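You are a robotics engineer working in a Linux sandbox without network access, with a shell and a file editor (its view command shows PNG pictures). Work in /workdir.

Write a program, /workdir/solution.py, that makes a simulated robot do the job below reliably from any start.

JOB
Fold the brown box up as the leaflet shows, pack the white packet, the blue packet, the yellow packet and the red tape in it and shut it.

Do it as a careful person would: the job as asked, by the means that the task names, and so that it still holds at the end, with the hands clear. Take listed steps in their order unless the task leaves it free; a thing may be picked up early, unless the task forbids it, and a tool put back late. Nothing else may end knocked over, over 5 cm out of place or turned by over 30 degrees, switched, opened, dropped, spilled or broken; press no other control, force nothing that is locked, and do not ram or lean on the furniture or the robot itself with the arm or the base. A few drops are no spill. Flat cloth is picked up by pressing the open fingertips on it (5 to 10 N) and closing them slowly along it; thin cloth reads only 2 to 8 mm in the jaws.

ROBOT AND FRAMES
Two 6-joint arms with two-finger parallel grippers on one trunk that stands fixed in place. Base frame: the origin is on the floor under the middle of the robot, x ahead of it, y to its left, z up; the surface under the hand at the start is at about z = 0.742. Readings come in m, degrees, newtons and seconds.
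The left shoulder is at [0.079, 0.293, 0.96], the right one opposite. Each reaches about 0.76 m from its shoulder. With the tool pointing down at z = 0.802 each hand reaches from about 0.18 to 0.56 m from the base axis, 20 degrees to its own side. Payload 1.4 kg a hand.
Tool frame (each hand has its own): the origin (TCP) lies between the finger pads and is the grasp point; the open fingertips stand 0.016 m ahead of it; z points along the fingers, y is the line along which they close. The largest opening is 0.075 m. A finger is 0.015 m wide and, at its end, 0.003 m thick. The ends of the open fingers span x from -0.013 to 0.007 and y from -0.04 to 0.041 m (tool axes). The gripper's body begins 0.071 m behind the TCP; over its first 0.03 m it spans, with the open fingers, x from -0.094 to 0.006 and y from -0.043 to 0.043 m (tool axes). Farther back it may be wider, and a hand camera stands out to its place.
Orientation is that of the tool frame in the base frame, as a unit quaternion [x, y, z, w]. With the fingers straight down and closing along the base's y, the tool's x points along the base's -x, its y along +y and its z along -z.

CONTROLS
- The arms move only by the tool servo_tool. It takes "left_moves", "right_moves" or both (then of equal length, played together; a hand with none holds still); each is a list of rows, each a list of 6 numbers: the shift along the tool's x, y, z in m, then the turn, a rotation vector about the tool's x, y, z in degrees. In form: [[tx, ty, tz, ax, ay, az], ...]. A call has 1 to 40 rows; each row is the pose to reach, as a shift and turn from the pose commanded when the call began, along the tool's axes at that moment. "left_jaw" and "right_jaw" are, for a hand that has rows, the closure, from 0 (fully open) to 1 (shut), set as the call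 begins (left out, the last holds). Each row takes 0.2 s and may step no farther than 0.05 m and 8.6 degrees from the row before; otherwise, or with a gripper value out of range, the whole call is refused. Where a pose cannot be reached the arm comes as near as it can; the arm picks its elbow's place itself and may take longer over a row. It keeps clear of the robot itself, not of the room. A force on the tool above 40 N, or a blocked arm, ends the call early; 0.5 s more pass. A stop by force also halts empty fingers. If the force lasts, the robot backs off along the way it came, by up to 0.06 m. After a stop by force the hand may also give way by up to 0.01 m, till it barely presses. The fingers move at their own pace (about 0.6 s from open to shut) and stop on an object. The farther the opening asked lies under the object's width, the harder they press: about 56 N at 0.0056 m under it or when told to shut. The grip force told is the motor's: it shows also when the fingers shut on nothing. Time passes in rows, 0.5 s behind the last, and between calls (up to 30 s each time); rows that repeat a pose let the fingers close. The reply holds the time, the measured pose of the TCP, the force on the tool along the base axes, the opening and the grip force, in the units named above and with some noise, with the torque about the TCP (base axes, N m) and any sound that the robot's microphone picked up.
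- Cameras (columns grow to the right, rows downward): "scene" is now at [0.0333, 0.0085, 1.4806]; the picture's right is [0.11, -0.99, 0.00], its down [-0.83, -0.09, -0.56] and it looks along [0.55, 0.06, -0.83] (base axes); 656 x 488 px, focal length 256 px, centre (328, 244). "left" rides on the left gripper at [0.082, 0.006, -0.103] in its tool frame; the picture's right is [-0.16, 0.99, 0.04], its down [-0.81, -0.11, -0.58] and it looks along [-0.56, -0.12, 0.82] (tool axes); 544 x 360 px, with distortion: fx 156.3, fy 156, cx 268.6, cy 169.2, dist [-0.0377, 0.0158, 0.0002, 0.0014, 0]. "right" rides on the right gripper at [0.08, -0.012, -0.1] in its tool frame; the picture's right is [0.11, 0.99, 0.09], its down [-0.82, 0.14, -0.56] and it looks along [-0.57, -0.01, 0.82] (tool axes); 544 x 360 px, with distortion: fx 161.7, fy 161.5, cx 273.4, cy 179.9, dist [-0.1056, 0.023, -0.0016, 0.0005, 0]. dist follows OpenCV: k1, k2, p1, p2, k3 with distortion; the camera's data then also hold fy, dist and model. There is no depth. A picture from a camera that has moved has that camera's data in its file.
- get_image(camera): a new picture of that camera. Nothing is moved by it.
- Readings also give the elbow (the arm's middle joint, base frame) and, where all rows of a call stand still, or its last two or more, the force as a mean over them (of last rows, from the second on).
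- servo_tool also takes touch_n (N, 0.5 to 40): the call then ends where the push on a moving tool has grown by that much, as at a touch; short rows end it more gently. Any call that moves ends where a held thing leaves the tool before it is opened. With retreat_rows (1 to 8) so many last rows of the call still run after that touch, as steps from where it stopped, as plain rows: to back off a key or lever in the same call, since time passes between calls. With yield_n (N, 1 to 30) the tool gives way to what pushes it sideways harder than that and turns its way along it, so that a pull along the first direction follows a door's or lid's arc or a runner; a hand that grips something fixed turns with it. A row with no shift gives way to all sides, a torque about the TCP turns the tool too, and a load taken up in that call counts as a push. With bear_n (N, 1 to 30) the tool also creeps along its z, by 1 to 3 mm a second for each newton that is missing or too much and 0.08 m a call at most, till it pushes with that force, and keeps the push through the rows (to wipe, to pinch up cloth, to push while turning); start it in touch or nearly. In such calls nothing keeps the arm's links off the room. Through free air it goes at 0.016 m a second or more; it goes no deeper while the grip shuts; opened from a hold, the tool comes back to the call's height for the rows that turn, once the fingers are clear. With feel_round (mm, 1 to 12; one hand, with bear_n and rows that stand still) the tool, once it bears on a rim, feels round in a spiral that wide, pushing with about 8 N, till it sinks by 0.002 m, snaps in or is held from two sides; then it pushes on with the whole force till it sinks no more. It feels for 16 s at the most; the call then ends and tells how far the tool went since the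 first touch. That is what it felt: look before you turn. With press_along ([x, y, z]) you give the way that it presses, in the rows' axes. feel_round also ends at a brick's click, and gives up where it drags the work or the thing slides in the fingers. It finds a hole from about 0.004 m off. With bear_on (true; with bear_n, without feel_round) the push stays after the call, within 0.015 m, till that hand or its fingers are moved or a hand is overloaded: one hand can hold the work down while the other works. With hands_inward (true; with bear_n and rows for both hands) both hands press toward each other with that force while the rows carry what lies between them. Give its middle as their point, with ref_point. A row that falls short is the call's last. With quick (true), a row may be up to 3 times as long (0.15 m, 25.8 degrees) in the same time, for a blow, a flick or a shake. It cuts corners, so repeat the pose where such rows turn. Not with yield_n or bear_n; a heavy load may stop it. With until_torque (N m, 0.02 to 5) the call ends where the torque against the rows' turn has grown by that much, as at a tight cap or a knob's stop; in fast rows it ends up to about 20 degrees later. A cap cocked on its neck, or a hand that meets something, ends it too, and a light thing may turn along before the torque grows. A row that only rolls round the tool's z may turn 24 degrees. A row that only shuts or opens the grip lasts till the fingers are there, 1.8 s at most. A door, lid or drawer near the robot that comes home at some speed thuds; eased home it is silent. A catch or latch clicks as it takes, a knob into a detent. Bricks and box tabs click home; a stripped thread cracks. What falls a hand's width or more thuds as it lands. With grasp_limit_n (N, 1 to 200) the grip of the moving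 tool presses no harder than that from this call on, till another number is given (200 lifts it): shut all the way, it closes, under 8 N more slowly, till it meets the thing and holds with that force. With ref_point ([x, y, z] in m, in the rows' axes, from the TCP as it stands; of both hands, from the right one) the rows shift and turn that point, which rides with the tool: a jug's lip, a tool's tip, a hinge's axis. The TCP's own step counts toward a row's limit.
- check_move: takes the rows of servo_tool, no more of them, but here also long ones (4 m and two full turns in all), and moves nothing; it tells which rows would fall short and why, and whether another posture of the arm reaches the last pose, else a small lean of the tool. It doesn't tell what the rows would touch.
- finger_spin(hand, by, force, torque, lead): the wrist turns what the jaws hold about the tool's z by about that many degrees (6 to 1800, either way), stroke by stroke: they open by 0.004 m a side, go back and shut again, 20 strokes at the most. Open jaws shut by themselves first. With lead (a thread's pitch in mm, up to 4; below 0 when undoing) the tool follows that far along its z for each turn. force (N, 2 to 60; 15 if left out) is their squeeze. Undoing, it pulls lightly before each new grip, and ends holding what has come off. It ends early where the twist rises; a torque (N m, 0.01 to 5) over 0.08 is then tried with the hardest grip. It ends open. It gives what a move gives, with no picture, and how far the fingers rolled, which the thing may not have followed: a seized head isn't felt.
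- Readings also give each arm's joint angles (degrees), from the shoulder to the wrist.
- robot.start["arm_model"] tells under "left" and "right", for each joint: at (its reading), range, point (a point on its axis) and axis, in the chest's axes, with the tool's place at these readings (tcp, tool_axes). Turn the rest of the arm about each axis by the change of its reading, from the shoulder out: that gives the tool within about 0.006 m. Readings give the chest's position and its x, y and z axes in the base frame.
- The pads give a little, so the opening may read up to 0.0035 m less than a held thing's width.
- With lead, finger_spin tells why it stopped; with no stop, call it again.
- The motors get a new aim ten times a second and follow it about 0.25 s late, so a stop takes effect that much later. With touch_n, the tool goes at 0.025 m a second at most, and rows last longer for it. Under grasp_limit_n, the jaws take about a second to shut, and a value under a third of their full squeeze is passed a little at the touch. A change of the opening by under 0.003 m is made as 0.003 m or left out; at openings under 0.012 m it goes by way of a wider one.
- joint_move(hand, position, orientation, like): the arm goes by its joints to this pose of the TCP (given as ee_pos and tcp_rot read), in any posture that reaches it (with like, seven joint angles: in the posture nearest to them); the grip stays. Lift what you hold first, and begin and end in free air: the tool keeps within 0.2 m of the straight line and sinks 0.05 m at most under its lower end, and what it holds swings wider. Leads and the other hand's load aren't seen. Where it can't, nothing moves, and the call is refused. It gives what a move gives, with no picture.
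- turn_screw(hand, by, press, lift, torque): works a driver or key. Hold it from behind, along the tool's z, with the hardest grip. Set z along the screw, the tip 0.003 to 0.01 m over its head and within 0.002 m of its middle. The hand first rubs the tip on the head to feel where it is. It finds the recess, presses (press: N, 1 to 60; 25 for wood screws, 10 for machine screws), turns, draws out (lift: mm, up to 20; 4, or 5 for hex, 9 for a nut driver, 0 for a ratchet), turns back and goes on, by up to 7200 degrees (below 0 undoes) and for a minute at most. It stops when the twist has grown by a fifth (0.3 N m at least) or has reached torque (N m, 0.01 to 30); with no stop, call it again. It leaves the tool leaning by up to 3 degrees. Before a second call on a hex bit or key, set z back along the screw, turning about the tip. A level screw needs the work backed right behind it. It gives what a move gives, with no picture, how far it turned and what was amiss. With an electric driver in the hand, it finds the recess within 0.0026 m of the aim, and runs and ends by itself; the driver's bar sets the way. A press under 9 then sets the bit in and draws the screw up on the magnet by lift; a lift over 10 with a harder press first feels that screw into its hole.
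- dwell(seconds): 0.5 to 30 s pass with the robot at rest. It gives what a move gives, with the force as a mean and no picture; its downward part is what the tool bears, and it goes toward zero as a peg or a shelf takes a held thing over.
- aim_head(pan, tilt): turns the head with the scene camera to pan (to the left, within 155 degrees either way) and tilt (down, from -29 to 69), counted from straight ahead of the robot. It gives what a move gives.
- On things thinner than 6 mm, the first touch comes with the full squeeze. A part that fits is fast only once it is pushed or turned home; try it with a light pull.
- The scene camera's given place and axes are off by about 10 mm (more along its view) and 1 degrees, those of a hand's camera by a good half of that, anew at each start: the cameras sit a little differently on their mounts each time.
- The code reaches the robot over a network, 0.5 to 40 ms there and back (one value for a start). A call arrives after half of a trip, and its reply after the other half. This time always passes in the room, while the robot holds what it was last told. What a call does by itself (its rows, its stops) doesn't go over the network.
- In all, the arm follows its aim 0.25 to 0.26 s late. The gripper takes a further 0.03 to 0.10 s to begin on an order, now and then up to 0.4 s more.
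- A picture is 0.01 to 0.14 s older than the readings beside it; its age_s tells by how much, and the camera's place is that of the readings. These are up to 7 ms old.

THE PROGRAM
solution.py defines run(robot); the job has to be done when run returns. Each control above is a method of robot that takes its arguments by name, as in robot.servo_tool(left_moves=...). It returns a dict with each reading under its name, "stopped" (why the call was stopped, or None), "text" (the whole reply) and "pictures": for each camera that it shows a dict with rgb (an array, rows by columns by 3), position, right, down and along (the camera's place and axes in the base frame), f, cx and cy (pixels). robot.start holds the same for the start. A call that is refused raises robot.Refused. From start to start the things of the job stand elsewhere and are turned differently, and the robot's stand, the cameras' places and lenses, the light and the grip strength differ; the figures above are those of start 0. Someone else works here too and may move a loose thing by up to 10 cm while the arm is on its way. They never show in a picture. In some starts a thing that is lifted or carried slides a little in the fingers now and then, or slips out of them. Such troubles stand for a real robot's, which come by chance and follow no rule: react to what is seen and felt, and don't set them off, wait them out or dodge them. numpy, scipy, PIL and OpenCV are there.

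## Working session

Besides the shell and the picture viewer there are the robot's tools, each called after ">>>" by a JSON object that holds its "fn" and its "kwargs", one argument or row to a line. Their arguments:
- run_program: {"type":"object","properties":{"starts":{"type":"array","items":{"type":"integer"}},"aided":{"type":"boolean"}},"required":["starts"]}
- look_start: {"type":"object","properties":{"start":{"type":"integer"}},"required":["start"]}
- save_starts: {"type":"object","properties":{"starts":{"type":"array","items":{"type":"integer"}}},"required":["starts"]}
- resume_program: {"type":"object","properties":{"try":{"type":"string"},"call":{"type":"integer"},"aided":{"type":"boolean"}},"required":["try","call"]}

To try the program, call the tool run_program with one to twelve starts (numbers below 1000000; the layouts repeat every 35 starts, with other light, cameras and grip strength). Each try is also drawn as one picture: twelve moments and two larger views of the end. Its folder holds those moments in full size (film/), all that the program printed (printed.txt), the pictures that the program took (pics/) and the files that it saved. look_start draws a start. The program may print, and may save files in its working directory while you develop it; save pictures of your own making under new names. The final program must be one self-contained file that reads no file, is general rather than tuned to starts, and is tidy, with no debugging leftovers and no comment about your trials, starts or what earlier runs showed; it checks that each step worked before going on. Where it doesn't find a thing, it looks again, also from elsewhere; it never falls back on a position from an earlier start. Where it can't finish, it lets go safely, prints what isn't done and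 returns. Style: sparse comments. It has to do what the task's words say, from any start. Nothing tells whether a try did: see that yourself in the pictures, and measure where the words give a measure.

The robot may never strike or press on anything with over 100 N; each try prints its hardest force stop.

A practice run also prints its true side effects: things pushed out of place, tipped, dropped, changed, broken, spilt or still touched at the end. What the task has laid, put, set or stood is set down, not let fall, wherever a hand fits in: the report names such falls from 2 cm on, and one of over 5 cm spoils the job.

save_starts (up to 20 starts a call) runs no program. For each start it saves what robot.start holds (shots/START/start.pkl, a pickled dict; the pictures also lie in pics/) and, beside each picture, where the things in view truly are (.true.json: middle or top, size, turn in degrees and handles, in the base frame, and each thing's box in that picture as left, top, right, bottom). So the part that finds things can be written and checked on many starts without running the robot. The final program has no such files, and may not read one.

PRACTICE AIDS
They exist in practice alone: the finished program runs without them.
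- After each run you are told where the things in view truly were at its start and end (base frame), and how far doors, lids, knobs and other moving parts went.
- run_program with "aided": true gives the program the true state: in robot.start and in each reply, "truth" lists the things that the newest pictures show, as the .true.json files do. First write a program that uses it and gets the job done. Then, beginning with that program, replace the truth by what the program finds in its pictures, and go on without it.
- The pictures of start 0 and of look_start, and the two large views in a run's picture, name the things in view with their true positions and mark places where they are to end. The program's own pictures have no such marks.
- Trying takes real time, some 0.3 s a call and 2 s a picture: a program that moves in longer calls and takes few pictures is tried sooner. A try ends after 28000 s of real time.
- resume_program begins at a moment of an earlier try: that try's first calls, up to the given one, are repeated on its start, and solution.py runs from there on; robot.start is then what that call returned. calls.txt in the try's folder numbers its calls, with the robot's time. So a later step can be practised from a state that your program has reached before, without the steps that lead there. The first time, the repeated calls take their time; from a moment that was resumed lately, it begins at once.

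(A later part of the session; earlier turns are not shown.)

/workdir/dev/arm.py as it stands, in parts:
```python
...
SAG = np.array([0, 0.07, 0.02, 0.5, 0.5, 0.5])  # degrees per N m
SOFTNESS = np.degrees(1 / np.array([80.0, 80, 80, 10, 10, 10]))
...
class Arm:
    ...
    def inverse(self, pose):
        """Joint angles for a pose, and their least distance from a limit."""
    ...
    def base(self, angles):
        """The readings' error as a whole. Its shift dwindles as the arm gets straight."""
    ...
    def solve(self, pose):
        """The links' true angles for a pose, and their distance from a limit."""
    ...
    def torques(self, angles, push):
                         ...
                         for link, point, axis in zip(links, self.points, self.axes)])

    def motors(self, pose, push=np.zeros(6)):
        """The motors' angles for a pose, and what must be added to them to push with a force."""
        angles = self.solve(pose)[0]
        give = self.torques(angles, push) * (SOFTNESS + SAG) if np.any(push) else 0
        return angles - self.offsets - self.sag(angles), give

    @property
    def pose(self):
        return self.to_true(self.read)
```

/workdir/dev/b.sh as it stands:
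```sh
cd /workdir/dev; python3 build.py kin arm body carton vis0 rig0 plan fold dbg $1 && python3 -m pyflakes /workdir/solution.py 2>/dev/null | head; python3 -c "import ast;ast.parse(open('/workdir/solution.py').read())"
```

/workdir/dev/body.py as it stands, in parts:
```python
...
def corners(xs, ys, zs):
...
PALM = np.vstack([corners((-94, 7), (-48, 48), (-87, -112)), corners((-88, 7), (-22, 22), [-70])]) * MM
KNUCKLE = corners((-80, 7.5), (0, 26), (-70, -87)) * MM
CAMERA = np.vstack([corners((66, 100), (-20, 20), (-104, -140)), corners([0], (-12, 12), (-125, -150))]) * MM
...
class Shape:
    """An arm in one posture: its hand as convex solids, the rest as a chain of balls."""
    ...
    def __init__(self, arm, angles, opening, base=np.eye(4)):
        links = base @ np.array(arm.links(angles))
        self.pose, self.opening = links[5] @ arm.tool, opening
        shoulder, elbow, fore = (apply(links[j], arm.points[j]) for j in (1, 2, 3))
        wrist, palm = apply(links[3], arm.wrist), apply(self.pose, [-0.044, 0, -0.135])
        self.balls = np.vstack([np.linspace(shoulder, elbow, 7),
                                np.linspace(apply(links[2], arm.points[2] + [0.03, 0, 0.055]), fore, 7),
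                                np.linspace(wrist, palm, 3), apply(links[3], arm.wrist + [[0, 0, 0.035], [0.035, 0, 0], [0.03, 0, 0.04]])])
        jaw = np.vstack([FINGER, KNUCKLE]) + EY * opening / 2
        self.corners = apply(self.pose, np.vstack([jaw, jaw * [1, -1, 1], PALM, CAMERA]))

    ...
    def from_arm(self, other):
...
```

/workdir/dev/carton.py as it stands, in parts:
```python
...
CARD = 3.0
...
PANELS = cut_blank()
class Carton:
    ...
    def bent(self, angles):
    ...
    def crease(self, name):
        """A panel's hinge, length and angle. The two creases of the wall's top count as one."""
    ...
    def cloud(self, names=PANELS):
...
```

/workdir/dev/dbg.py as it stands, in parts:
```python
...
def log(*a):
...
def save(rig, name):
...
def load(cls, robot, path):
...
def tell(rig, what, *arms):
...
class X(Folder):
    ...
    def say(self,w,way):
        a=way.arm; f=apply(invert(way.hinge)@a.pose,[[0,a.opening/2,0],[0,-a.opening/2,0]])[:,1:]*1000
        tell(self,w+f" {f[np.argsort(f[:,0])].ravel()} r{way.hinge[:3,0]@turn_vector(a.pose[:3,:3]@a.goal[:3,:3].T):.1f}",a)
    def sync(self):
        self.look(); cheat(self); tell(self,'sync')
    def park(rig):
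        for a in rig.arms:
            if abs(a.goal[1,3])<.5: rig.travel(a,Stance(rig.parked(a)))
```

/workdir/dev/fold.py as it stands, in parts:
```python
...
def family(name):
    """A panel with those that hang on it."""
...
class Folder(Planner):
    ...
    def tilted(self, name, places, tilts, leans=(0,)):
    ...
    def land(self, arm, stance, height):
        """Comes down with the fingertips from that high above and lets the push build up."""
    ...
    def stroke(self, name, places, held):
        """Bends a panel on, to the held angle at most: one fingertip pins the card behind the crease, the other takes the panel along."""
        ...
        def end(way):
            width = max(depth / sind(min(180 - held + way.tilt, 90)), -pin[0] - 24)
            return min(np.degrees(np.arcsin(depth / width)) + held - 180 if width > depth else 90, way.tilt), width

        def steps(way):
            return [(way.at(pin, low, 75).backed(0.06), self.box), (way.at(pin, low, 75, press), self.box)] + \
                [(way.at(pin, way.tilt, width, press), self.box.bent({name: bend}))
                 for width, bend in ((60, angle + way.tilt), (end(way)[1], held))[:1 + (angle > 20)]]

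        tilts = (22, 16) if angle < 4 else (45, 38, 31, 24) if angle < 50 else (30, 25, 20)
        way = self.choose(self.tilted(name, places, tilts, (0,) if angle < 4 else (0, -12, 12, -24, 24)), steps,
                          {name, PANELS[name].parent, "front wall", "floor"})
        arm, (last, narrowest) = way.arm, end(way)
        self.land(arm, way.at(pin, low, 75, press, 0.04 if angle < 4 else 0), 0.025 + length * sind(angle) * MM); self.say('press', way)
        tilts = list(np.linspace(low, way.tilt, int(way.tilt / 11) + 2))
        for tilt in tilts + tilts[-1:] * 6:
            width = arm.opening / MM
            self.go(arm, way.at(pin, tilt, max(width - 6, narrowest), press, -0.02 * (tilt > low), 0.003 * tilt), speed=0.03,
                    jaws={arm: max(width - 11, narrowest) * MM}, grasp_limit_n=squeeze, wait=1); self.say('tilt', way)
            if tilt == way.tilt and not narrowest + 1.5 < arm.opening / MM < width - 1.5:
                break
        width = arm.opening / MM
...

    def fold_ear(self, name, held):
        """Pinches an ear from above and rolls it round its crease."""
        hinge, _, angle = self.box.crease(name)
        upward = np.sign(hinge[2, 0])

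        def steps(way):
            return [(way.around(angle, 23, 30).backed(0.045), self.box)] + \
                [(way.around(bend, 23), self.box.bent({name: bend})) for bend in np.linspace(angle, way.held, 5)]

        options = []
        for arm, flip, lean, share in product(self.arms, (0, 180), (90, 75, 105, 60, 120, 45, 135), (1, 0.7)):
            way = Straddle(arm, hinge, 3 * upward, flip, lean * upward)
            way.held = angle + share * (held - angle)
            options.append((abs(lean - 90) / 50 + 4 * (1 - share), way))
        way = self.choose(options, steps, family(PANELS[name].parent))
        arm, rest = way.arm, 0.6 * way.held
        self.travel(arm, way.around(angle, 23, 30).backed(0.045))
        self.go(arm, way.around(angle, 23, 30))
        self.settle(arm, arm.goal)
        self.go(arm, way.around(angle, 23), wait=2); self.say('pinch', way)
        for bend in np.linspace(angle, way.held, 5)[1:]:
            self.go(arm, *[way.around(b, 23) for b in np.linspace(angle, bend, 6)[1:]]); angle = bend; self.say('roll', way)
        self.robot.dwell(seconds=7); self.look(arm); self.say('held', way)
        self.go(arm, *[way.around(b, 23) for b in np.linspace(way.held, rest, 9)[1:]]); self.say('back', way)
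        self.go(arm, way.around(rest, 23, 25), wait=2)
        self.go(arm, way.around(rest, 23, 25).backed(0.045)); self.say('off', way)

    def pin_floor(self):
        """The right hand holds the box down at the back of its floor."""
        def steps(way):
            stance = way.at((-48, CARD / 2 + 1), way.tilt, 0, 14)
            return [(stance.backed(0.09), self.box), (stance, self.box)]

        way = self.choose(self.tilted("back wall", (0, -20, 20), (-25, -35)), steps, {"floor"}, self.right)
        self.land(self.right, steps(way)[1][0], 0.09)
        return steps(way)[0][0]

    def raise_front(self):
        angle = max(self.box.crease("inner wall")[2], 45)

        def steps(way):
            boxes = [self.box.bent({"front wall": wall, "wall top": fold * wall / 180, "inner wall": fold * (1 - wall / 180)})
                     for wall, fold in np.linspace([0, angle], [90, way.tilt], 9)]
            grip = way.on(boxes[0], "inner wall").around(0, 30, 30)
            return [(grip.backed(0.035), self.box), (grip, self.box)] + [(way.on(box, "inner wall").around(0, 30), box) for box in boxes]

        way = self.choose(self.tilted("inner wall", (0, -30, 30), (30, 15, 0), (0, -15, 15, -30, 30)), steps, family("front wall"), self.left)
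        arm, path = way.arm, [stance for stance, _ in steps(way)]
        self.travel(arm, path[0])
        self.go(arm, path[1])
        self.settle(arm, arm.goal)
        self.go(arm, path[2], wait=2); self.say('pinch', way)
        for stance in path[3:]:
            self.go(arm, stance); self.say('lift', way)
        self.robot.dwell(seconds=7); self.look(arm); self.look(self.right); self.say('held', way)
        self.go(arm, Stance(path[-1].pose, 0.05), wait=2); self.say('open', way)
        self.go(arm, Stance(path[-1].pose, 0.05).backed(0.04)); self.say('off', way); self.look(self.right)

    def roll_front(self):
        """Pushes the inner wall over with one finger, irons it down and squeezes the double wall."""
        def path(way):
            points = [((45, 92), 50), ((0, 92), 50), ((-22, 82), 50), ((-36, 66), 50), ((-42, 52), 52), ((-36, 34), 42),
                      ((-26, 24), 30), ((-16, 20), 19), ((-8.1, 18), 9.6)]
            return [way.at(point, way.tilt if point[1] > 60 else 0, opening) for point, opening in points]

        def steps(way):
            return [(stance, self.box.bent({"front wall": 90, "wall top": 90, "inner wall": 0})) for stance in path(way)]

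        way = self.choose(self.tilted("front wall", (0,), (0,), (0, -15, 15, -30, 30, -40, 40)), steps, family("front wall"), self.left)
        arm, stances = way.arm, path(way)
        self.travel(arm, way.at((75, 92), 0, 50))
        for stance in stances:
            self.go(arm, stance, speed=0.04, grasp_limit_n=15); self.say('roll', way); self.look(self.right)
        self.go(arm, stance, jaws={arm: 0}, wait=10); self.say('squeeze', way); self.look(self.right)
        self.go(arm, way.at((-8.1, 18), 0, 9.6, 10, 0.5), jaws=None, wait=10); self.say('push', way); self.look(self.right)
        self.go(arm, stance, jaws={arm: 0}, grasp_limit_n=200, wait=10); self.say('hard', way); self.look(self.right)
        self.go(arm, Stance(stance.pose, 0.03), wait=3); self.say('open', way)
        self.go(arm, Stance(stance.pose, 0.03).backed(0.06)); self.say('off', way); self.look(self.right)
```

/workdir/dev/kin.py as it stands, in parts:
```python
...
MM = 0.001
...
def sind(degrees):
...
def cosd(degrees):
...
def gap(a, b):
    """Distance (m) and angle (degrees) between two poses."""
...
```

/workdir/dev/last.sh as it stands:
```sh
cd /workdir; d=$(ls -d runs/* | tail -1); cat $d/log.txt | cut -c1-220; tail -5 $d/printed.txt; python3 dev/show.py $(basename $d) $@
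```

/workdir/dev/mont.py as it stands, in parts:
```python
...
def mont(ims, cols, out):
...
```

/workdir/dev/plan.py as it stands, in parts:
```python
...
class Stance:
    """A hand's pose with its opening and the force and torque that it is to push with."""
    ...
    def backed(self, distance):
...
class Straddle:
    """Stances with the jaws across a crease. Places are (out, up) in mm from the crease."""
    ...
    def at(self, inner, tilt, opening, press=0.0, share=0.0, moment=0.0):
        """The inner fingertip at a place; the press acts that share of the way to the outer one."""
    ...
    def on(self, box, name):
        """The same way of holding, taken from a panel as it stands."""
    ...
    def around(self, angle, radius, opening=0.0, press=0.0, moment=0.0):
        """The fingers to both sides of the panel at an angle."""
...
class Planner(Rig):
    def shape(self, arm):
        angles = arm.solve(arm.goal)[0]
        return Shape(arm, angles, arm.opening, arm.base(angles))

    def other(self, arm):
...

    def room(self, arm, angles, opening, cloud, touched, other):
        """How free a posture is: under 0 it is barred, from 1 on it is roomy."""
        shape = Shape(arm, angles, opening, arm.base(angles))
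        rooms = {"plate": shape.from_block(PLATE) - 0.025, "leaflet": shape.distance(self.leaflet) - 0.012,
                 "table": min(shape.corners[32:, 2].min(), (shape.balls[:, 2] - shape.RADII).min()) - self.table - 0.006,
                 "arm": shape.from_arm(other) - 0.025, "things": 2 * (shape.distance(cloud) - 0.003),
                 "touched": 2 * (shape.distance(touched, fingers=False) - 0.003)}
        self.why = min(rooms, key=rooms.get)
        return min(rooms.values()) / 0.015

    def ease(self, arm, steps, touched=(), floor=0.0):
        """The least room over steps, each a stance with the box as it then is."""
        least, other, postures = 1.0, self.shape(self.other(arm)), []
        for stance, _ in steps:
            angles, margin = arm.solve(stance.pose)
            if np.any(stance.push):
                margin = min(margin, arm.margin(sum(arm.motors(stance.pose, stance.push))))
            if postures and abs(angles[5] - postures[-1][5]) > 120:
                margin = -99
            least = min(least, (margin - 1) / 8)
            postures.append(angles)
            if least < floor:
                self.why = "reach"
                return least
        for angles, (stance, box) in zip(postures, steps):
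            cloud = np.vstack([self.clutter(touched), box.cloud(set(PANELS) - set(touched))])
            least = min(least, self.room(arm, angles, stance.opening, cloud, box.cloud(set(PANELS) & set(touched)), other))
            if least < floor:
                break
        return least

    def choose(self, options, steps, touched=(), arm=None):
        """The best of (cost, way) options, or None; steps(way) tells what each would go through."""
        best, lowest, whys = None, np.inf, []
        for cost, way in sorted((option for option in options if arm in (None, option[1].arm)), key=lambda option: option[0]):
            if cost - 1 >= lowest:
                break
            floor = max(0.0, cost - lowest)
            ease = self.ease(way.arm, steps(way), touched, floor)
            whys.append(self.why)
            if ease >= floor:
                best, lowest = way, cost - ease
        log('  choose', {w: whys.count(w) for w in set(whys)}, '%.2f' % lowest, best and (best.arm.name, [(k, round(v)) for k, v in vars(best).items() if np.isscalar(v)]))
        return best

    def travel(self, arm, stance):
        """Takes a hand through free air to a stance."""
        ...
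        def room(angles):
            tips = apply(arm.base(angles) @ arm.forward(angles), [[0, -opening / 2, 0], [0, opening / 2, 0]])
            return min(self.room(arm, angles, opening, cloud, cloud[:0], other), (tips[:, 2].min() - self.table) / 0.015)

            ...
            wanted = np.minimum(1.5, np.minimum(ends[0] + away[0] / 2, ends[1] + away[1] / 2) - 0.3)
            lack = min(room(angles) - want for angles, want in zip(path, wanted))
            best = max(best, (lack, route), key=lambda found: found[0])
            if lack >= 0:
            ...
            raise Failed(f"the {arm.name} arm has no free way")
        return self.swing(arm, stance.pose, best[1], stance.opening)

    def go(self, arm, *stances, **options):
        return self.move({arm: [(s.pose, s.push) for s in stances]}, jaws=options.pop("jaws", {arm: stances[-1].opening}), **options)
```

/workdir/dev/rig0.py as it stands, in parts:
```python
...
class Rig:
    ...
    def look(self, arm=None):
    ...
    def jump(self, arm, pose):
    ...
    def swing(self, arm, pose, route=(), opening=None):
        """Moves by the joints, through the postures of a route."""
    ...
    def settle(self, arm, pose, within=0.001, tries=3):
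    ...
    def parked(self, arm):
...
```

View /workdir/view/a.png

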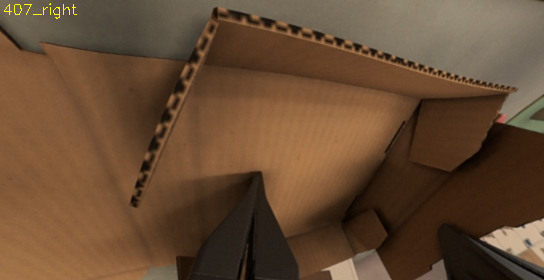

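```bash
cd /workdir/dev
python3 - <<'E'
s=open('arm.py').read()
s=s.replace('''    @property
    def pose''','''    def lack(self):
        """The force and torque that the hand lacks to be at its goal."""
        angles = self.solve(self.goal)[0]
        lag = self.motors(self.goal)[0] + SAG * self.torques(angles, self.push) - self.inverse(self.read)[0]
        return np.linalg.lstsq(np.array([self.torques(angles, way) for way in np.eye(6)]).T, lag / SOFTNESS, rcond=None)[0]

    @property
    def pose''')
open('arm.py','w').write(s)
s=open('plan.py').read()
s+='''
    def insist(self, arm, stances, most, **options):
        """Goes through stances against a load, pushing with as much as it takes up to a limit."""
        for stance in stances:
            push = arm.push + 0.9 * arm.lack()
            self.go(arm, Stance(stance.pose, stance.opening, push * min(1, most / np.linalg.norm(push * [1, 1, 1, 8, 8, 8]))), **options)
            self.say('insist %s' % arm.push, arm)
'''
s=s.replace("def room(self, arm, angles, opening, cloud, touched, other):","def room(self, arm, angles, opening, cloud, touched, others):")
s=s.replace("shape.from_arm(other) - 0.025","min(map(shape.from_arm, others)) - 0.025")
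s=s.replace("def ease(self, arm, steps, touched=(), floor=0.0):","def ease(self, arm, steps, touched, others, floor=0.0):")
s=s.replace("least, other, postures = 1.0, self.shape(self.other(arm)), []","least, postures = 1.0, []").replace("& set(touched)), other))","& set(touched)), others))")
s=s.replace("touched=(), arm=None):","touched=(), arm=None, beside=None):")
s=s.replace("ease = self.ease(way.arm, steps(way), touched, floor)","ease = self.ease(way.arm, steps(way), touched, others[self.other(way.arm)], floor)")
s=s.replace("        best, lowest, whys = None, np.inf, []\n","        best, lowest, whys = None, np.inf, []\n        others = {other: [self.shape(other, stance) for stance in beside or [Stance(self.parked(other))]] for other in self.arms}\n")
s=s.replace('''    def shape(self, arm):
        angles = arm.solve(arm.goal)[0]
        return Shape(arm, angles, arm.opening, arm.base(angles))''','''    def shape(self, arm, stance=None):
        stance = stance or Stance(arm.goal, arm.opening)
        angles = arm.solve(stance.pose)[0]
        return Shape(arm, angles, stance.opening, arm.base(angles))''')
s=s.replace("cloud, cloud[:0], other)","cloud, cloud[:0], [other])")
s=s.replace('''        return self.swing(arm, stance.pose, best[1], stance.opening)
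''','''        self.swing(arm, stance.pose, best[1], stance.opening)
        if np.abs(arm.inverse(arm.read)[0] - arm.motors(stance.pose)[0]).max() > 0.8:
            log('  resync', arm.inverse(arm.read)[0] - arm.motors(stance.pose)[0])
            self.jump(arm, stance.pose)

    def park(self, *arms):
        for arm in arms:
            if gap(arm.goal, self.parked(arm))[0] > 0.02:
                self.travel(arm, Stance(self.parked(arm), None))
''')
open('plan.py','w').write(s)
s=open('fold.py').read()
a=s.index('    def fold_ear'); b=s.index('    def pin_floor')
s=s[:a]+'''    def pin_end(self, arm, beside):
        """Holds the blank down at this hand's own end. Gives the stance to leave by."""
        name, places = ("lid", (110, 50)) if arm is self.right else ("inner wall", (30,))

        def steps(way):
            stance = way.at((way.out, CARD / 2), way.tilt, 0, 8)
            return [(stance.backed(0.04), self.box), (stance, self.box)]

        options = []
        for out in places:
            for cost, way in self.tilted(name, (0, -55, 55), (0, -20, -40), (0, -20, 20, -35, 35)):
                way.out = out
                options.append((cost / 3, way))
        way = self.choose(options, steps, {name}, arm, beside)
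        (above, _), (stance, _) = steps(way)
        self.land(arm, stance, 0.04)
        return above

    def fold_ear(self, name, held):
        """Pinches an ear from above and rolls it round its crease."""
        hinge, _, angle = self.box.crease(name)
        upward = np.sign(hinge[2, 0])

        def steps(way):
            return [(way.around(angle, 27, 30).backed(0.045), self.box)] + \\
                [(way.around(bend, 27), self.box.bent({name: bend})) for bend in np.linspace(angle, way.held, 6)]

        options = []
        for arm, flip, lean, share in product(self.arms, (0, 180), (90, 75, 105, 60, 120, 45, 135), (1, 0.85, 0.7)):
            way = Straddle(arm, hinge, 3 * upward, flip, lean * upward)
            way.held = angle + share * (held - angle)
            options.append((abs(lean - 90) / 50 + 6 * (1 - share), way))
        way = self.choose(options, steps, family(PANELS[name].parent))
        arm, rest = way.arm, 0.6 * way.held
        self.park(arm)
        above = self.pin_end(self.other(arm), [stance for stance, _ in steps(way)])
        self.travel(arm, way.around(angle, 27, 30).backed(0.045))
        self.go(arm, way.around(angle, 27, 30))
        self.settle(arm, arm.goal)
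        self.go(arm, way.around(angle, 27), wait=2); self.say('pinch', way)
        self.go(arm, *[way.around(bend, 27) for bend in np.linspace(angle, way.held, 24)[1:]])
        self.robot.dwell(seconds=7); self.look(arm); self.say('held', way)
        self.go(arm, *[way.around(bend, 27) for bend in np.linspace(way.held, rest, 10)[1:]]); self.say('back', way)
        self.go(arm, way.around(rest, 28, 25), wait=2)
        self.go(arm, way.around(rest, 28, 25).backed(0.045)); self.say('off', way)
        self.go(self.other(arm), above)
        self.park(self.other(arm))

'''+s[b:]
s=s.replace('''        for stance in path[3:]:
            self.go(arm, stance); self.say('lift', way)
        self.robot.dwell(seconds=7); self.look(arm); self.look(self.right); self.say('held', way)
        self.go(arm, Stance(path[-1].pose, 0.05), wait=2); self.say('open', way)
        self.go(arm, Stance(path[-1].pose, 0.05).backed(0.04)); self.say('off', way); self.look(self.right)
''','''        self.insist(arm, path[3:] + path[-1:], 10)
        self.robot.dwell(seconds=7); self.look(arm); self.look(self.right); self.say('held', way)
        rest = way.on(self.box.bent({"front wall": 52, "wall top": 10, "inner wall": 35}), "inner wall")
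        self.go(arm, rest.around(0, 30)); self.say('back', way)
        self.go(arm, rest.around(0, 31, 40), wait=2); self.say('open', way)
        self.go(arm, rest.around(0, 70, 40)); self.say('off', way); self.look(self.right)
''')
s=s.replace("self.go(arm, stance, speed=0.04, grasp_limit_n=15); self.say('roll', way);","self.insist(arm, [stance], 12, speed=0.04, grasp_limit_n=25);")
s=s.replace("[((45, 92), 50), ((0, 92), 50), ((-22, 82), 50), ((-36, 66), 50),","[((45, 78), 50), ((15, 80), 50), ((-5, 81), 50), ((-24, 78), 50), ((-36, 66), 50),").replace("way.at((75, 92), 0, 50)","way.at((55, 78), 0, 50)")
open('fold.py','w').write(s)
s=open('dbg.py').read()
s=s.replace("        a=way.arm;","        if w.split()[0] in getattr(self,'quiet',()): return\n        if isinstance(way,Arm): return tell(self,w,way)\n        a=way.arm;")
a=s.index('    def park(rig)'); s=s[:a]
open('dbg.py','w').write(s)
E
cat > x3.py <<'E'
from dbg import *
def run(robot):
    rig = load(X, robot, '030_start21/a'); rig.sync()
    rig.quiet=('tilt','press','pinch','back')
    for n in ('left back ear','left front ear','right back ear','right front ear'):
        rig.fold_ear(n,148); rig.sync()
    save(rig,'a'); rig.park(rig.right)
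    for k in range(5):
        if rig.box.crease('inner wall')[2]>36: break
        rig.stroke('inner wall',(0,-15,15,-77,77),100); rig.sync()
    rig.quiet=()
    save(rig,'b')
    up=rig.pin_floor()
    rig.raise_front(); rig.sync(); save(rig,'c')
    rig.roll_front(); rig.go(rig.right,up); rig.sync(); save(rig,'d')
E
bash b.sh x3
```

```text
(no output)
```

>>> {"fn": "resume_program", "kwargs": {
  "try": "030_start21",
  "call": 252,
  "aided": true
}}

```text
start 21: the program crashed; ended at 499 s after 59 calls; force stops 0; side effects: none; picture: runs/036_start21/film.png
truly, at the start (base frame, m): brown box middle [0.386, -0.063, 0.75], turned 173.0 degrees; white packet middle [0.472, 0.172, 0.759], turned 78.0 degrees; brown box inside top [0.386, -0.065, 0.751], turned 173.0 degrees; blue packet middle [0.594, 0.135, 0.759], turned 65.0 degrees; yellow packet middle [0.4, 0.222, 0.758], turned -19.0 degrees; red tape middle [0.324, 0.18, 0.758], turned 21.0 degrees; brown box right side middle [0.27, -0.05, 0.75], turned to 0.0 degrees (shut 90.0, open 0.0); brown box right back ear middle [0.256, -0.171, 0.75], turned to 0.0 degrees (shut 90.0, open 0.0); brown box inner wall middle [0.407, 0.115, 0.75], turned to 0.0 degrees (shut 90.0, open 0.0); brown box wall top middle [0.404, 0.087, 0.75], turned to -0.0 degrees (shut 90.0, open 0.0); brown box right front ear middle [0.284, 0.072, 0.75], turned to -0.0 degrees (shut 90.0, open 0.0); brown box back wall middle [0.373, -0.185, 0.75], turned to -0.0 degrees (shut 90.0, open 0.0); brown box front wall middle [0.4, 0.058, 0.75], turned to -0.0 degrees (shut 90.0, open 0.0); small buffing wheel middle [0.301, 0.381, 0.755], turned -74.0 degrees; knurled nut middle [0.372, 0.382,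 0.756], turned 108.0 degrees; large buffing wheel middle [0.226, 0.389, 0.755], turned -97.0 degrees
truly, at the end (base frame, m): brown box middle [0.374, -0.059, 0.75], turned 172.0 degrees; white packet middle [0.489, 0.227, 0.759], turned 79.0 degrees; brown box inside top [0.374, -0.061, 0.752], turned 172.0 degrees; blue packet middle [0.594, 0.135, 0.759], turned 65.0 degrees; yellow packet middle [0.4, 0.222, 0.758], turned -19.0 degrees; red tape middle [0.324, 0.181, 0.758], turned 22.0 degrees; polishing case middle [0.211, 0.621, 0.785], turned -91.0 degrees; large buffing wheel middle [0.226, 0.389, 0.755], turned -97.0 degrees; small buffing wheel middle [0.301, 0.381, 0.755], turned -74.0 degrees; brown box lid flap middle [0.325, -0.407, 0.75], turned to 0.0 degrees (shut 90.0, open 0.0); oil bottle middle [0.413, 0.492, 0.786], turned -107.0 degrees; brown polish bar middle [0.396, 0.544, 0.76], turned -87.0 degrees; white polish bar middle [0.39, 0.594, 0.76], turned -89.0 degrees; knurled nut middle [0.372, 0.382, 0.756], turned 108.0 degrees; green polish bar middle [0.392, 0.671, 0.76], turned -104.0 degrees; brown box right lid wing middle [0.234, -0.284, 0.75], turned to 0.0 degrees (shut 90.0, open 0.0)
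truly, parts that move: brown box right side turns from 90 (shut) to 0 (open) degrees: 0 at the start, 0 to 81.1 on the way, 80.7 at the end; brown box right back ear turns from 90 (shut) to 0 (open) degrees: 0 at the start, -0.3 to 148 on the way, 87.4 at the end; brown box inner wall turns from 90 (shut) to 0 (open) degrees: 0 at the start, 0 to 0.7 on the way, 0.3 at the end; brown box wall top turns from 90 (shut) to 0 (open) degrees: -0 at the start, -0.1 to 0.2 on the way, 0.2 at the end; brown box right front ear turns from 90 (shut) to 0 (open) degrees: -0 at the start, -0.3 to -0 on the way, -0.3 at the end; brown box back wall turns from 90 (shut) to 0 (open) degrees: -0 at the start, -0.9 to 0.2 on the way, 0.1 at the end; brown box front wall turns from 90 (shut) to 0 (open) degrees: -0 at the start, -1.1 to 0.6 on the way, -0.6 at the end; brown box left side turns from 90 (shut) to 0 (open) degrees: 82.2 at the start, 79 to 82.3 on the way, 79.3 at the end
Traceback (most recent call last):
  File "solution.py", line 1059, in run
    rig.fold_ear(n,148); rig.sync()
    ~~~~~~~~~~~~^^^^^^^
  File "solution.py", line 911, in fold_ear
    above = self.pin_end(self.other(arm), [stance for stance, _ in steps(way)])
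  File "solution.py", line 890, in pin_end
    (above, _), (stance, _) = steps(way)
                              ~~~~~^^^^^
  File "solution.py", line 881, in steps
    stance = way.at((way.out, CARD / 2), way.tilt, 0, 8)
             ^^^^^^
AttributeError: 'NoneType' object has no attribute 'at'
```

```bash
bash /workdir/dev/last.sh 420:999 right
```

```text
253 sync: | box379,-61,750/174/0 Ls=82 Rs=81
  choose {'reach': 3, 'leaflet': 1} -1.00 ('right', [('along', -3), ('flip', 180), ('lean', -90), ('held', 148)])
  choose {'things': 1} -1.00 ('left', [('along', 0), ('flip', 0), ('lean', 0), ('tilt', 0), ('out', 30)])
266 held [-25.2  27.7 -23.8  29.5] r-5.9: r -67.3,68.5,34.0 e10,5,2 F-3,1,2 o2.3 | box374,-59,751/172/1 LBe=137 Ls=80 bw=-1
269 off [-11.1  36.1  14.1  35.5] r-0.1: r -66.0,94.5,77.6 e0,1,-1 F-1,-1,-1 o25.2 | box374,-59,750/172/0 LBe=81 Ls=79 bw=0
272 sync: |
  choose {'reach': 59, 'things': 1} 0.93 ('left', [('along', 3), ('flip', 0), ('lean', 45), ('held', 126)])
  choose {'reach': 1, 'table': 1} -1.00 ('right', [('along', 0), ('flip', 180), ('lean', 0), ('tilt', 0), ('out', 110)])
  resync [ 0.3 -0.6  0.8 -1.2  0.1  0.5]
286 held [-19.   24.5 -17.3  25.7] r-0.0: l -72.5,-74.9,34.1 e-1,-1,0 F4,-5,1 o2.1 | LFe=127
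289 off [ 3.6 66.5 27.8 60.1] r-0.3: l -41.0,-108.7,72.1 e0,1,-0 F-2,0,-0 o25.0 | LFe=74
292 sync: |
  choose {'reach': 30, 'plate': 1, 'things': 1} 0.02 ('right', [('along', 3), ('flip', 180), ('lean', 75), ('held', 148)])
  choose {'things': 1} -1.00 ('left', [('along', 0), ('flip', 0), ('lean', 0), ('tilt', 0), ('out', 30)])
304 held [-31.7  18.2 -30.6  20. ] r-0.6: r 77.3,61.9,32.3 e-1,-2,0 F-0,-1,-0 o2.1 | RBe=148 fw=-1 in=1
307 off [-11.9  47.2  13.3  46.6] r-0.2: r 56.7,93.7,79.7 e-0,-0,0 F0,0,-0 o25.2 | RBe=87 in=0
310 sync: |
  choose {'reach': 29, 'things': 2} -0.10 ('right', [('along', -3), ('flip', 0), ('lean', -90), ('held', 126)])
  choose {'reach': 60, 'arm': 30} inf None
                              ~~~~~^^^^^
  File "solution.py", line 881, in steps
    stance = way.at((way.out, CARD / 2), way.tilt, 0, 8)
             ^^^^^^
AttributeError: 'NoneType' object has no attribute 'at'Traceback (most recent call last):
  File "/workdir/dev/show.py", line 15, in <module>
    mont(ims,min(3,len(ims)),'/workdir/view/a.png')
    ~~~~^^^^^^^^^^^^^^^^^^^^^^^^^^^^^^^^^^^^^^^^^^^
  File "/workdir/dev/mont.py", line 3, in mont
    h=max(i.shape[0] for i in ims); w=max(i.shape[1] for i in ims)
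ValueError: max() iterable argument is empty
```

```bash
cd /workdir/dev; python3 - <<'E'
s=open('fold.py').read()
s=s.replace("way = self.choose(options, steps, family(PANELS[name].parent))","way = self.choose(options, steps, {name}, self.left if \"front\" in name else self.right)")
s=s.replace(", 27",", 32").replace(", 28,",", 33,")
open('fold.py','w').write(s)
s=open('x3.py').read()
s=s.replace("        rig.fold_ear(n,148); rig.sync()","        for k in range(2):\n            if rig.box.angles[n]<80: rig.fold_ear(n,146); rig.sync()")
open('x3.py','w').write(s)
s=open('show.py').read().replace("mont(ims,","ims and mont(ims,")
open('show.py','w').write(s)
E
sed -i 's/; tail -5 $d\/printed.txt//' last.sh; bash b.sh x3
```

```text
(no output)
```

>>> {"fn": "resume_program", "kwargs": {
  "try": "030_start21",
  "call": 252,
  "aided": true
}}

```text
start 21: the program ran to its end; ended at 686 s after 169 calls; force stops 0; side effects: none; picture: runs/037_start21/film.png
truly, at the start (base frame, m): brown box middle [0.386, -0.063, 0.75], turned 173.0 degrees; white packet middle [0.472, 0.172, 0.759], turned 78.0 degrees; brown box inside top [0.386, -0.065, 0.751], turned 173.0 degrees; blue packet middle [0.594, 0.135, 0.759], turned 65.0 degrees; yellow packet middle [0.4, 0.222, 0.758], turned -19.0 degrees; red tape middle [0.324, 0.18, 0.758], turned 21.0 degrees; brown box right side middle [0.27, -0.05, 0.75], turned to 0.0 degrees (shut 90.0, open 0.0); brown box right back ear middle [0.256, -0.171, 0.75], turned to 0.0 degrees (shut 90.0, open 0.0); brown box inner wall middle [0.407, 0.115, 0.75], turned to 0.0 degrees (shut 90.0, open 0.0); brown box wall top middle [0.404, 0.087, 0.75], turned to -0.0 degrees (shut 90.0, open 0.0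); brown box right front ear middle [0.284, 0.072, 0.75], turned to -0.0 degrees (shut 90.0, open 0.0); brown box back wall middle [0.373, -0.185, 0.75], turned to -0.0 degrees (shut 90.0, open 0.0); brown box front wall middle [0.4, 0.058, 0.75], turned to -0.0 degrees (shut 90.0, open 0.0); small buffing wheel middle [0.301, 0.381, 0.755], turned -74.0 degrees; knurled nut middle [0.372, 0.382, 0.756], turned 108.0 degrees; large buffing wheel middle [0.226, 0.389, 0.755], turned -97.0 degrees
truly, at the end (base frame, m): brown box middle [0.386, -0.078, 0.75], turned 176.0 degrees; white packet middle [0.489, 0.227, 0.759], turned 79.0 degrees; brown box inside top [0.386, -0.079, 0.751], turned 176.0 degrees; blue packet middle [0.594, 0.135, 0.759], turned 65.0 degrees; yellow packet middle [0.4, 0.222, 0.758], turned -19.0 degrees; red tape middle [0.324, 0.18, 0.758], turned 21.0 degrees; brown box left front ear middle [0.461, 0.022, 0.779], turned to 68.5 degrees (shut 90.0, open 0.0); brown box left side middle [0.481, -0.084, 0.775], turned to 82.6 degrees (shut 90.0, open 0.0); brown box inner wall middle [0.398, 0.102, 0.752], turned to 3.8 degrees (shut 90.0, open 0.0); brown box wall top middle [0.396, 0.073, 0.75], turned to 1.3 degrees (shut 90.0, open 0.0); brown box front wall middle [0.394, 0.044, 0.75], turned to -0.1 degrees (shut 90.0, open 0.0); brown box right front ear middle [0.326, 0.022, 0.78], turned to 85.2 degrees (shut 90.0, open 0.0); brown box left back ear middle [0.447, -0.177, 0.779], turned to 85.3 degrees (shut 90.0, open 0.0); brown box right side middle [0.291, -0.071, 0.775], turned to 80.8 degrees (shut 90.0, open 0.0); brown box back wall middle [0.378, -0.2, 0.75], turned to -0.0 degrees (shut 90.0, open 0.0); brown box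 right back ear middle [0.313, -0.168, 0.78], turned to 85.8 degrees (shut 90.0, open 0.0)
truly, parts that move: brown box right side turns from 90 (shut) to 0 (open) degrees: 0 at the start, 0 to 80.9 on the way, 80.8 at the end; brown box right back ear turns from 90 (shut) to 0 (open) degrees: 0 at the start, -0.3 to 146 on the way, 85.8 at the end; brown box inner wall turns from 90 (shut) to 0 (open) degrees: 0 at the start, -0.5 to 17.4 on the way, 3.8 at the end; brown box wall top turns from 90 (shut) to 0 (open) degrees: -0 at the start, -0.1 to 16.5 on the way, 1.3 at the end; brown box right front ear turns from 90 (shut) to 0 (open) degrees: -0 at the start, -1.3 to 145 on the way, 85.2 at the end; brown box back wall turns from 90 (shut) to 0 (open) degrees: -0 at the start, -0.1 to 1.2 on the way, -0 at the end; brown box front wall turns from 90 (shut) to 0 (open) degrees: -0 at the start, -1.5 to 0.1 on the way, -0.1 at the end; brown box left side turns from 90 (shut) to 0 (open) degrees: 82.2 at the start, 81.9 to 91.2 on the way, 82.6 at the end
```

```bash
bash /workdir/dev/last.sh 420:999 right
```

```text
253 sync: | box379,-61,750/174/0 Ls=82 Rs=81
  choose {'things': 3, 'reach': 7} -0.27 ('right', [('along', -3), ('flip', 180), ('lean', -60), ('held', 146)])
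  choose {'arm': 1} -1.00 ('left', [('along', 0), ('flip', 0), ('lean', 0), ('tilt', 0), ('out', 30)])
264 held [-32.9  21.1 -31.7  22.9] r0.1: r -73.7,60.7,31.8 e1,-0,-0 F3,2,-0 o2.1 | LBe=145
267 off [-8.8 62.7 16.2 61.7] r0.2: r -39.1,96.7,75.8 e0,1,-0 F-2,-2,-0 o25.0 | LBe=86
270 sync: |
  choose {'things': 1, 'reach': 20} 0.50 ('left', [('along', 3), ('flip', 0), ('lean', 60), ('held', 124)])
  choose {'table': 1, 'reach': 1} -1.00 ('right', [('along', 0), ('flip', 180), ('lean', 0), ('tilt', 0), ('out', 110)])
280 held [-20.9  29.5 -19.2  30.7] r-0.1: l -65.6,-73.0,32.6 e-2,-2,-1 F3,-4,-0 o2.1 | LFe=125
283 off [ 4.  63.  28.1 56.3] r0.0: l -41.7,-109.0,76.3 e-0,1,0 F-1,-0,-2 o25.0 | LFe=73
286 sync: |
  choose {'things': 2, 'reach': 24} 0.80 ('left', [('along', 3), ('flip', 0), ('lean', 45), ('held', 135)])
  choose {'table': 1, 'reach': 1} -1.00 ('right', [('along', 0), ('flip', 180), ('lean', 0), ('tilt', 0), ('out', 110)])
297 held [-26.4  24.7 -24.9  26.2] r-0.3: l -70.1,-67.4,32.4 e-1,-1,-0 F1,-3,-0 o2.1 | LFe=136
300 off [-2.7 71.  22.  67.1] r-0.1: l -31.1,-102.6,69.9 e-0,1,0 F-2,2,-1 o25.0 | LFe=80
303 sync: | Ls=83
  choose {'things': 1, 'reach': 4} -0.70 ('right', [('along', 3), ('flip', 180), ('lean', 75), ('held', 146)])
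  choose {'things': 1} -1.00 ('left', [('along', 0), ('flip', 0), ('lean', 0), ('tilt', 0), ('out', 30)])
313 held [-36.7  22.3 -35.5  24. ] r-0.6: r 73.0,56.9,30.5 e-2,-4,-2 F-1,-1,-0 o2.1 | RBe=146 fw=-2 in=1
316 off [-9.8 52.4 15.2 51.3] r-0.0: r 51.8,95.7,80.0 e-0,1,-0 F0,0,-1 o25.0 | RBe=86 Rs=80 fw=-1
319 sync: |
  choose {'things': 1, 'reach': 19} 0.25 ('left', [('along', -3), ('flip', 0), ('lean', -75), ('held', 146)])
  choose {'table': 1, 'reach': 1} -1.00 ('right', [('along', 0), ('flip', 180), ('lean', 0), ('tilt', 0), ('out', 110)])
332 held [-27.5  20.7 -26.3  22.5] r0.3: l 75.6,-66.1,35.1 e1,-6,2 F0,-1,1 o2.1 | box379,-61,752/174/1 RFe=145 Rs=81 bw=1 fw=0
335 off [-10.9  52.4  14.3  51.4] r0.2: l 52.7,-94.7,81.0 e0,0,0 F2,-0,-0 o25.2 | box379,-61,750/174/0 RFe=86 bw=0
338 sync: | in=0
== saved a at call 338 box379,-61,750/174/0 LBe=86 LFe=80 Ls=83 RBe=86 RFe=86 Rs=81 bw=-0 fw=-0 in=0 top=0
  choose {'things': 12, 'reach': 28} -0.02 ('left', [('along', -15), ('flip', 0), ('lean', 0), ('tilt', 22)])
355 held [-8.3  0.3  2.7  4.9] r0.7: l 19.4,-144.9,2.6 e4,-1,-1 F8,-5,27 o12.0 | box381,-62,750/174/0 Ls=87 RFe=85 top=1
359 off [-9.6 76.5 65.  76.4] r-0.1: l 14.9,-175.4,76.5 e-0,0,-0 F1,-1,-1 o74.6 | box381,-64,750/174/0 Ls=83
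360 sync: |
  choose {'things': 12, 'reach': 28} -0.04 ('left', [('along', -15), ('flip', 0), ('lean', 0), ('tilt', 22)])
375 held [-8.6  0.   0.7  3.9] r0.7: l 18.9,-143.8,2.0 e4,-1,-1 F8,-4,27 o10.1 | box382,-64,750/175/0 LBe=85 LFe=83 Ls=87 top=0
379 off [-10.9  77.2  63.7  77.1] r-0.1: l 13.9,-174.1,77.2 e-1,1,1 F-3,2,-1 o74.6 | box383,-68,750/175/0 LFe=80 Ls=83
380 sync: |
  choose {'things': 12, 'reach': 28} -0.02 ('left', [('along', -15), ('flip', 0), ('lean', 0), ('tilt', 22)])
397 held [-8.3 -0.1  0.6  3.7] r0.9: l 17.6,-143.8,1.8 e3,-1,-2 F9,-5,28 o9.6 | box385,-67,750/176/0 LFe=84 Ls=87 top=1
401 off [-9.4 75.8 65.5 75.6] r-0.1: l 14.4,-175.7,75.7 e-1,-0,-1 F-0,-0,-1 o74.9 | box384,-70,750/176/0 LFe=80 Ls=83
402 sync: |
  choose {'things': 12, 'reach': 28} -0.02 ('left', [('along', -15), ('flip', 0), ('lean', 0), ('tilt', 22)])
415 held [ 4.1  1.1 49.5 22.4] r3.2: l 17.7,-174.5,11.7 e3,-13,1 F-1,0,26 o50.2 | box387,-72,750/176/0 LFe=72 Ls=89 in=17 top=12
419 off [-8.7 76.1 66.2 75.9] r-0.1: l 14.1,-176.4,76.0 e-1,-1,-0 F2,-1,0 o74.9 | box386,-78,750/176/0 LFe=68 Ls=83 in=4 top=1
420 sync: |
  choose {'things': 3, 'reach': 22} -0.80 ('right', [('along', 0), ('flip', 0), ('lean', -12), ('tilt', 45)])
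  travel lacks -0.6346206566611192 0
  # 421 servo_tool  ['right hand out of reach, approached as far as the arm can: row 27 (row 27: the arm would meet the other arm; short by 0.029 m and 2.0 degrees)']
```

```bash
cd /workdir/dev; python3 - <<'E'
s=open('body.py').read()
s=s.replace("KNUCKLE = corners((-80, 7.5), (0, 26), (-70, -87)) * MM","KNUCKLE = np.vstack([corners((-44, 7.5), (0, 17), [-48]), corners((-90, 7.5), (0, 26), (-70, -87))]) * MM")
s=s.replace("np.vstack([jaw, jaw * [1, -1, 1], PALM, CAMERA]))","np.vstack([jaw[:4], jaw[:4] * [1, -1, 1], jaw[4:], jaw[4:] * [1, -1, 1], PALM, CAMERA]))")
open('body.py','w').write(s)
s=open('plan.py').read()
s=s.replace("shape.corners[32:, 2]","shape.corners[8:, 2]")
open('plan.py','w').write(s)
s=open('fold.py').read()
s=s.replace('''            width = max(depth / sind(min(180 - held + way.tilt, 90)), -pin[0] - 24)
            return min(np.degrees(np.arcsin(depth / width)) + held - 180 if width > depth else 90, way.tilt), width
''','''            if held < 90 + way.tilt:
                return way.tilt, length * cosd(held - way.tilt) - pin[0] * cosd(way.tilt)
            width = max(depth / sind(180 - held + way.tilt), -pin[0] - 24)
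            return np.degrees(np.arcsin(depth / width)) + held - 180, width
''')
s=s.replace("        self.land(arm, way.at(pin, low, 75, press,","        self.park(self.other(arm))\n        self.land(arm, way.at(pin, low, 75, press,")
s=s.replace('else ("inner wall", (30,))','else ("front wall", (30,))').replace("self.tilted(name, (0, -55, 55), (0, -20, -40)","self.tilted(name, (0, -35, 35), (0, -20, -35)")
s=s.replace("return [(stance.backed(0.04), self.box), (stance, self.box)]","return [(stance.backed(0.07), self.box), (stance, self.box)]").replace("self.land(arm, stance, 0.04)","self.land(arm, stance, 0.07)")
open('fold.py','w').write(s)
E
cat > x3.py <<'E'
from dbg import *
def run(robot):
    rig = load(X, robot, '030_start21/a'); rig.sync()
    rig.quiet=('tilt','press','pinch','back','off')
    for k in range(6):
        if rig.box.crease('inner wall')[2]>36: break
        rig.stroke('inner wall',(0,-15,15),90); rig.sync()
    save(rig,'a')
    rig.quiet+=('held',)
    for n in ('left back ear','right back ear','left front ear','right front ear'):
        for k in range(2):
            if rig.box.angles[n]<78: rig.fold_ear(n,146); rig.sync()
    rig.quiet=()
    save(rig,'b'); rig.park(rig.left)
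    up=rig.pin_floor()
    rig.raise_front(); rig.sync(); save(rig,'c')
    rig.roll_front(); rig.go(rig.right,up); rig.sync(); save(rig,'d')
E
bash b.sh x3
```

```text
(no output)
```

>>> {"fn": "resume_program", "kwargs": {
  "try": "030_start21",
  "call": 252,
  "aided": true
}}

```text
start 21: the program crashed; ended at 647 s after 136 calls; force stops 0; side effects: none; picture: runs/038_start21/film.png
truly, at the start (base frame, m): brown box middle [0.386, -0.063, 0.75], turned 173.0 degrees; white packet middle [0.472, 0.172, 0.759], turned 78.0 degrees; brown box inside top [0.386, -0.065, 0.751], turned 173.0 degrees; blue packet middle [0.594, 0.135, 0.759], turned 65.0 degrees; yellow packet middle [0.4, 0.222, 0.758], turned -19.0 degrees; red tape middle [0.324, 0.18, 0.758], turned 21.0 degrees; brown box right side middle [0.27, -0.05, 0.75], turned to 0.0 degrees (shut 90.0, open 0.0); brown box right back ear middle [0.256, -0.171, 0.75], turned to 0.0 degrees (shut 90.0, open 0.0); brown box inner wall middle [0.407, 0.115, 0.75], turned to 0.0 degrees (shut 90.0, open 0.0); brown box wall top middle [0.404, 0.087, 0.75], turned to -0.0 degrees (shut 90.0, open 0.0); brown box right front ear middle [0.284, 0.072, 0.75], turned to -0.0 degrees (shut 90.0, open 0.0); brown box back wall middle [0.373, -0.185, 0.75], turned to -0.0 degrees (shut 90.0, open 0.0); brown box front wall middle [0.4, 0.058, 0.75], turned to -0.0 degrees (shut 90.0, open 0.0); small buffing wheel middle [0.301, 0.381, 0.755], turned -74.0 degrees; knurled nut middle [0.372, 0.382, 0.756], turned 108.0 degrees; large buffing wheel middle [0.226, 0.389, 0.755], turned -97.0 degrees
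truly, at the end (base frame, m): brown box middle [0.372, -0.063, 0.75], turned 175.0 degrees; brown box inside top [0.372, -0.065, 0.751], turned 175.0 degrees; blue packet middle [0.594, 0.135, 0.759], turned 65.0 degrees; yellow packet middle [0.374, 0.273, 0.758], turned -19.0 degrees; red tape middle [0.324, 0.18, 0.758], turned 21.0 degrees; brown box left front ear middle [0.446, 0.029, 0.779], turned to 80.3 degrees (shut 90.0, open 0.0); brown box front wall middle [0.382, 0.059, 0.75], turned to 0.0 degrees (shut 90.0, open 0.0); brown box wall top middle [0.384, 0.087, 0.751], turned to 11.0 degrees (shut 90.0, open 0.0); brown box inner wall middle [0.386, 0.11, 0.768], turned to 29.3 degrees (shut 90.0, open 0.0); brown box right front ear middle [0.287, 0.067, 0.775], turned to -0.3 degrees (shut 90.0, open 0.0); brown box left side middle [0.467, -0.071, 0.775], turned to 82.0 degrees (shut 90.0, open 0.0); brown box right side middle [0.277, -0.055, 0.775], turned to 80.6 degrees (shut 90.0, open 0.0); brown box left back ear middle [0.431, -0.164, 0.779], turned to 85.4 degrees (shut 90.0, open 0.0); brown box right back ear middle [0.297, -0.153, 0.78], turned to 86.0 degrees (shut 90.0, open 0.0); brown box back wall middle [0.362, -0.185, 0.75], turned to -0.0 degrees (shut 90.0, open 0.0); box leaflet middle [0.665, -0.13, 0.881], turned -91.0 degrees
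truly, parts that move: brown box right side turns from 90 (shut) to 0 (open) degrees: 0 at the start, 0 to 80.9 on the way, 80.6 at the end; brown box right back ear turns from 90 (shut) to 0 (open) degrees: 0 at the start, -0.3 to 145.9 on the way, 86 at the end; brown box inner wall turns from 90 (shut) to 0 (open) degrees: 0 at the start, 0 to 54.8 on the way, 29.3 at the end; brown box wall top turns from 90 (shut) to 0 (open) degrees: -0 at the start, -0 to 25.6 on the way, 11 at the end; brown box right front ear turns from 90 (shut) to 0 (open) degrees: -0 at the start, -0.3 to -0 on the way, -0.3 at the end; brown box back wall turns from 90 (shut) to 0 (open) degrees: -0 at the start, -0.1 to 0.5 on the way, -0 at the end; brown box front wall turns from 90 (shut) to 0 (open) degrees: -0 at the start, -0.1 to 0.1 on the way, 0 at the end; brown box left side turns from 90 (shut) to 0 (open) degrees: 82.2 at the start, 81.6 to 82.3 on the way, 82 at the end
Traceback (most recent call last):
  File "solution.py", line 1068, in run
    if rig.box.angles[n]<78: rig.fold_ear(n,146); rig.sync()
                             ~~~~~~~~~~~~^^^^^^^
  File "solution.py", line 912, in fold_ear
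    arm, rest = way.arm, 0.6 * way.held
                ^^^^^^^
AttributeError: 'NoneType' object has no attribute 'arm'
```

```bash
bash /workdir/dev/last.sh 420:999 right | grep -v "'out'"
```

```text
253 sync: | box379,-61,750/174/0 Ls=82 Rs=81
  choose {'things': 1, 'reach': 3, 'table': 1} -0.96 ('left', [('along', -15), ('flip', 0), ('lean', 0), ('tilt', 22)])
267 held [-7.5  0.7 51.2 24.7] r0.3: l 17.2,-169.5,12.8 e2,-2,-1 F-1,1,27 o63.4 | in=17 top=15
272 sync: | in=4 top=2
  choose {'things': 1, 'reach': 14, 'table': 2} -0.80 ('right', [('along', 0), ('flip', 0), ('lean', -12), ('tilt', 45)])
286 held [-12.6  -4.3  27.3  34.2] r-1.0: r 10.3,-155.0,15.0 e10,1,-7 F0,-4,17 o55.4 | box379,-64,750/174/0 in=37 top=21
291 sync: | box379,-66,750/174/0 in=18 top=7
  choose {'reach': 16, 'table': 1} -0.80 ('right', [('along', 0), ('flip', 0), ('lean', -12), ('tilt', 45)])
304 held [-16.3  -4.5  21.1  31.6] r-1.1: r 11.2,-150.1,13.5 e11,1,-7 F1,-3,18 o52.0 | box379,-68,750/174/0 in=55 top=26
309 sync: | box379,-69,750/174/0 in=29 top=11
== saved a at call 309 box379,-69,750/174/0 LFe=-0 Ls=82 RFe=-0 Rs=81 fw=-0 in=29 top=11
  choose {'things': 3, 'reach': 7} -0.27 ('right', [('along', -3), ('flip', 180), ('lean', -60), ('held', 146)])
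328 sync: | box374,-63,750/175/0 LBe=85
  choose {'things': 1, 'reach': 4} -0.70 ('right', [('along', 3), ('flip', 180), ('lean', 75), ('held', 146)])
349 sync: | box373,-63,750/175/0 RBe=86
  choose {'things': 1, 'reach': 20} 0.50 ('left', [('along', 3), ('flip', 0), ('lean', 60), ('held', 124)])
  resync [ 0.3  0.6 -1.   0.3 -0.1  0.4]
369 sync: | box372,-63,750/175/0 LFe=73
  choose {'things': 2, 'reach': 24} 0.80 ('left', [('along', 3), ('flip', 0), ('lean', 45), ('held', 135)])
388 sync: | LFe=80
  choose {'reach': 42} inf None
```

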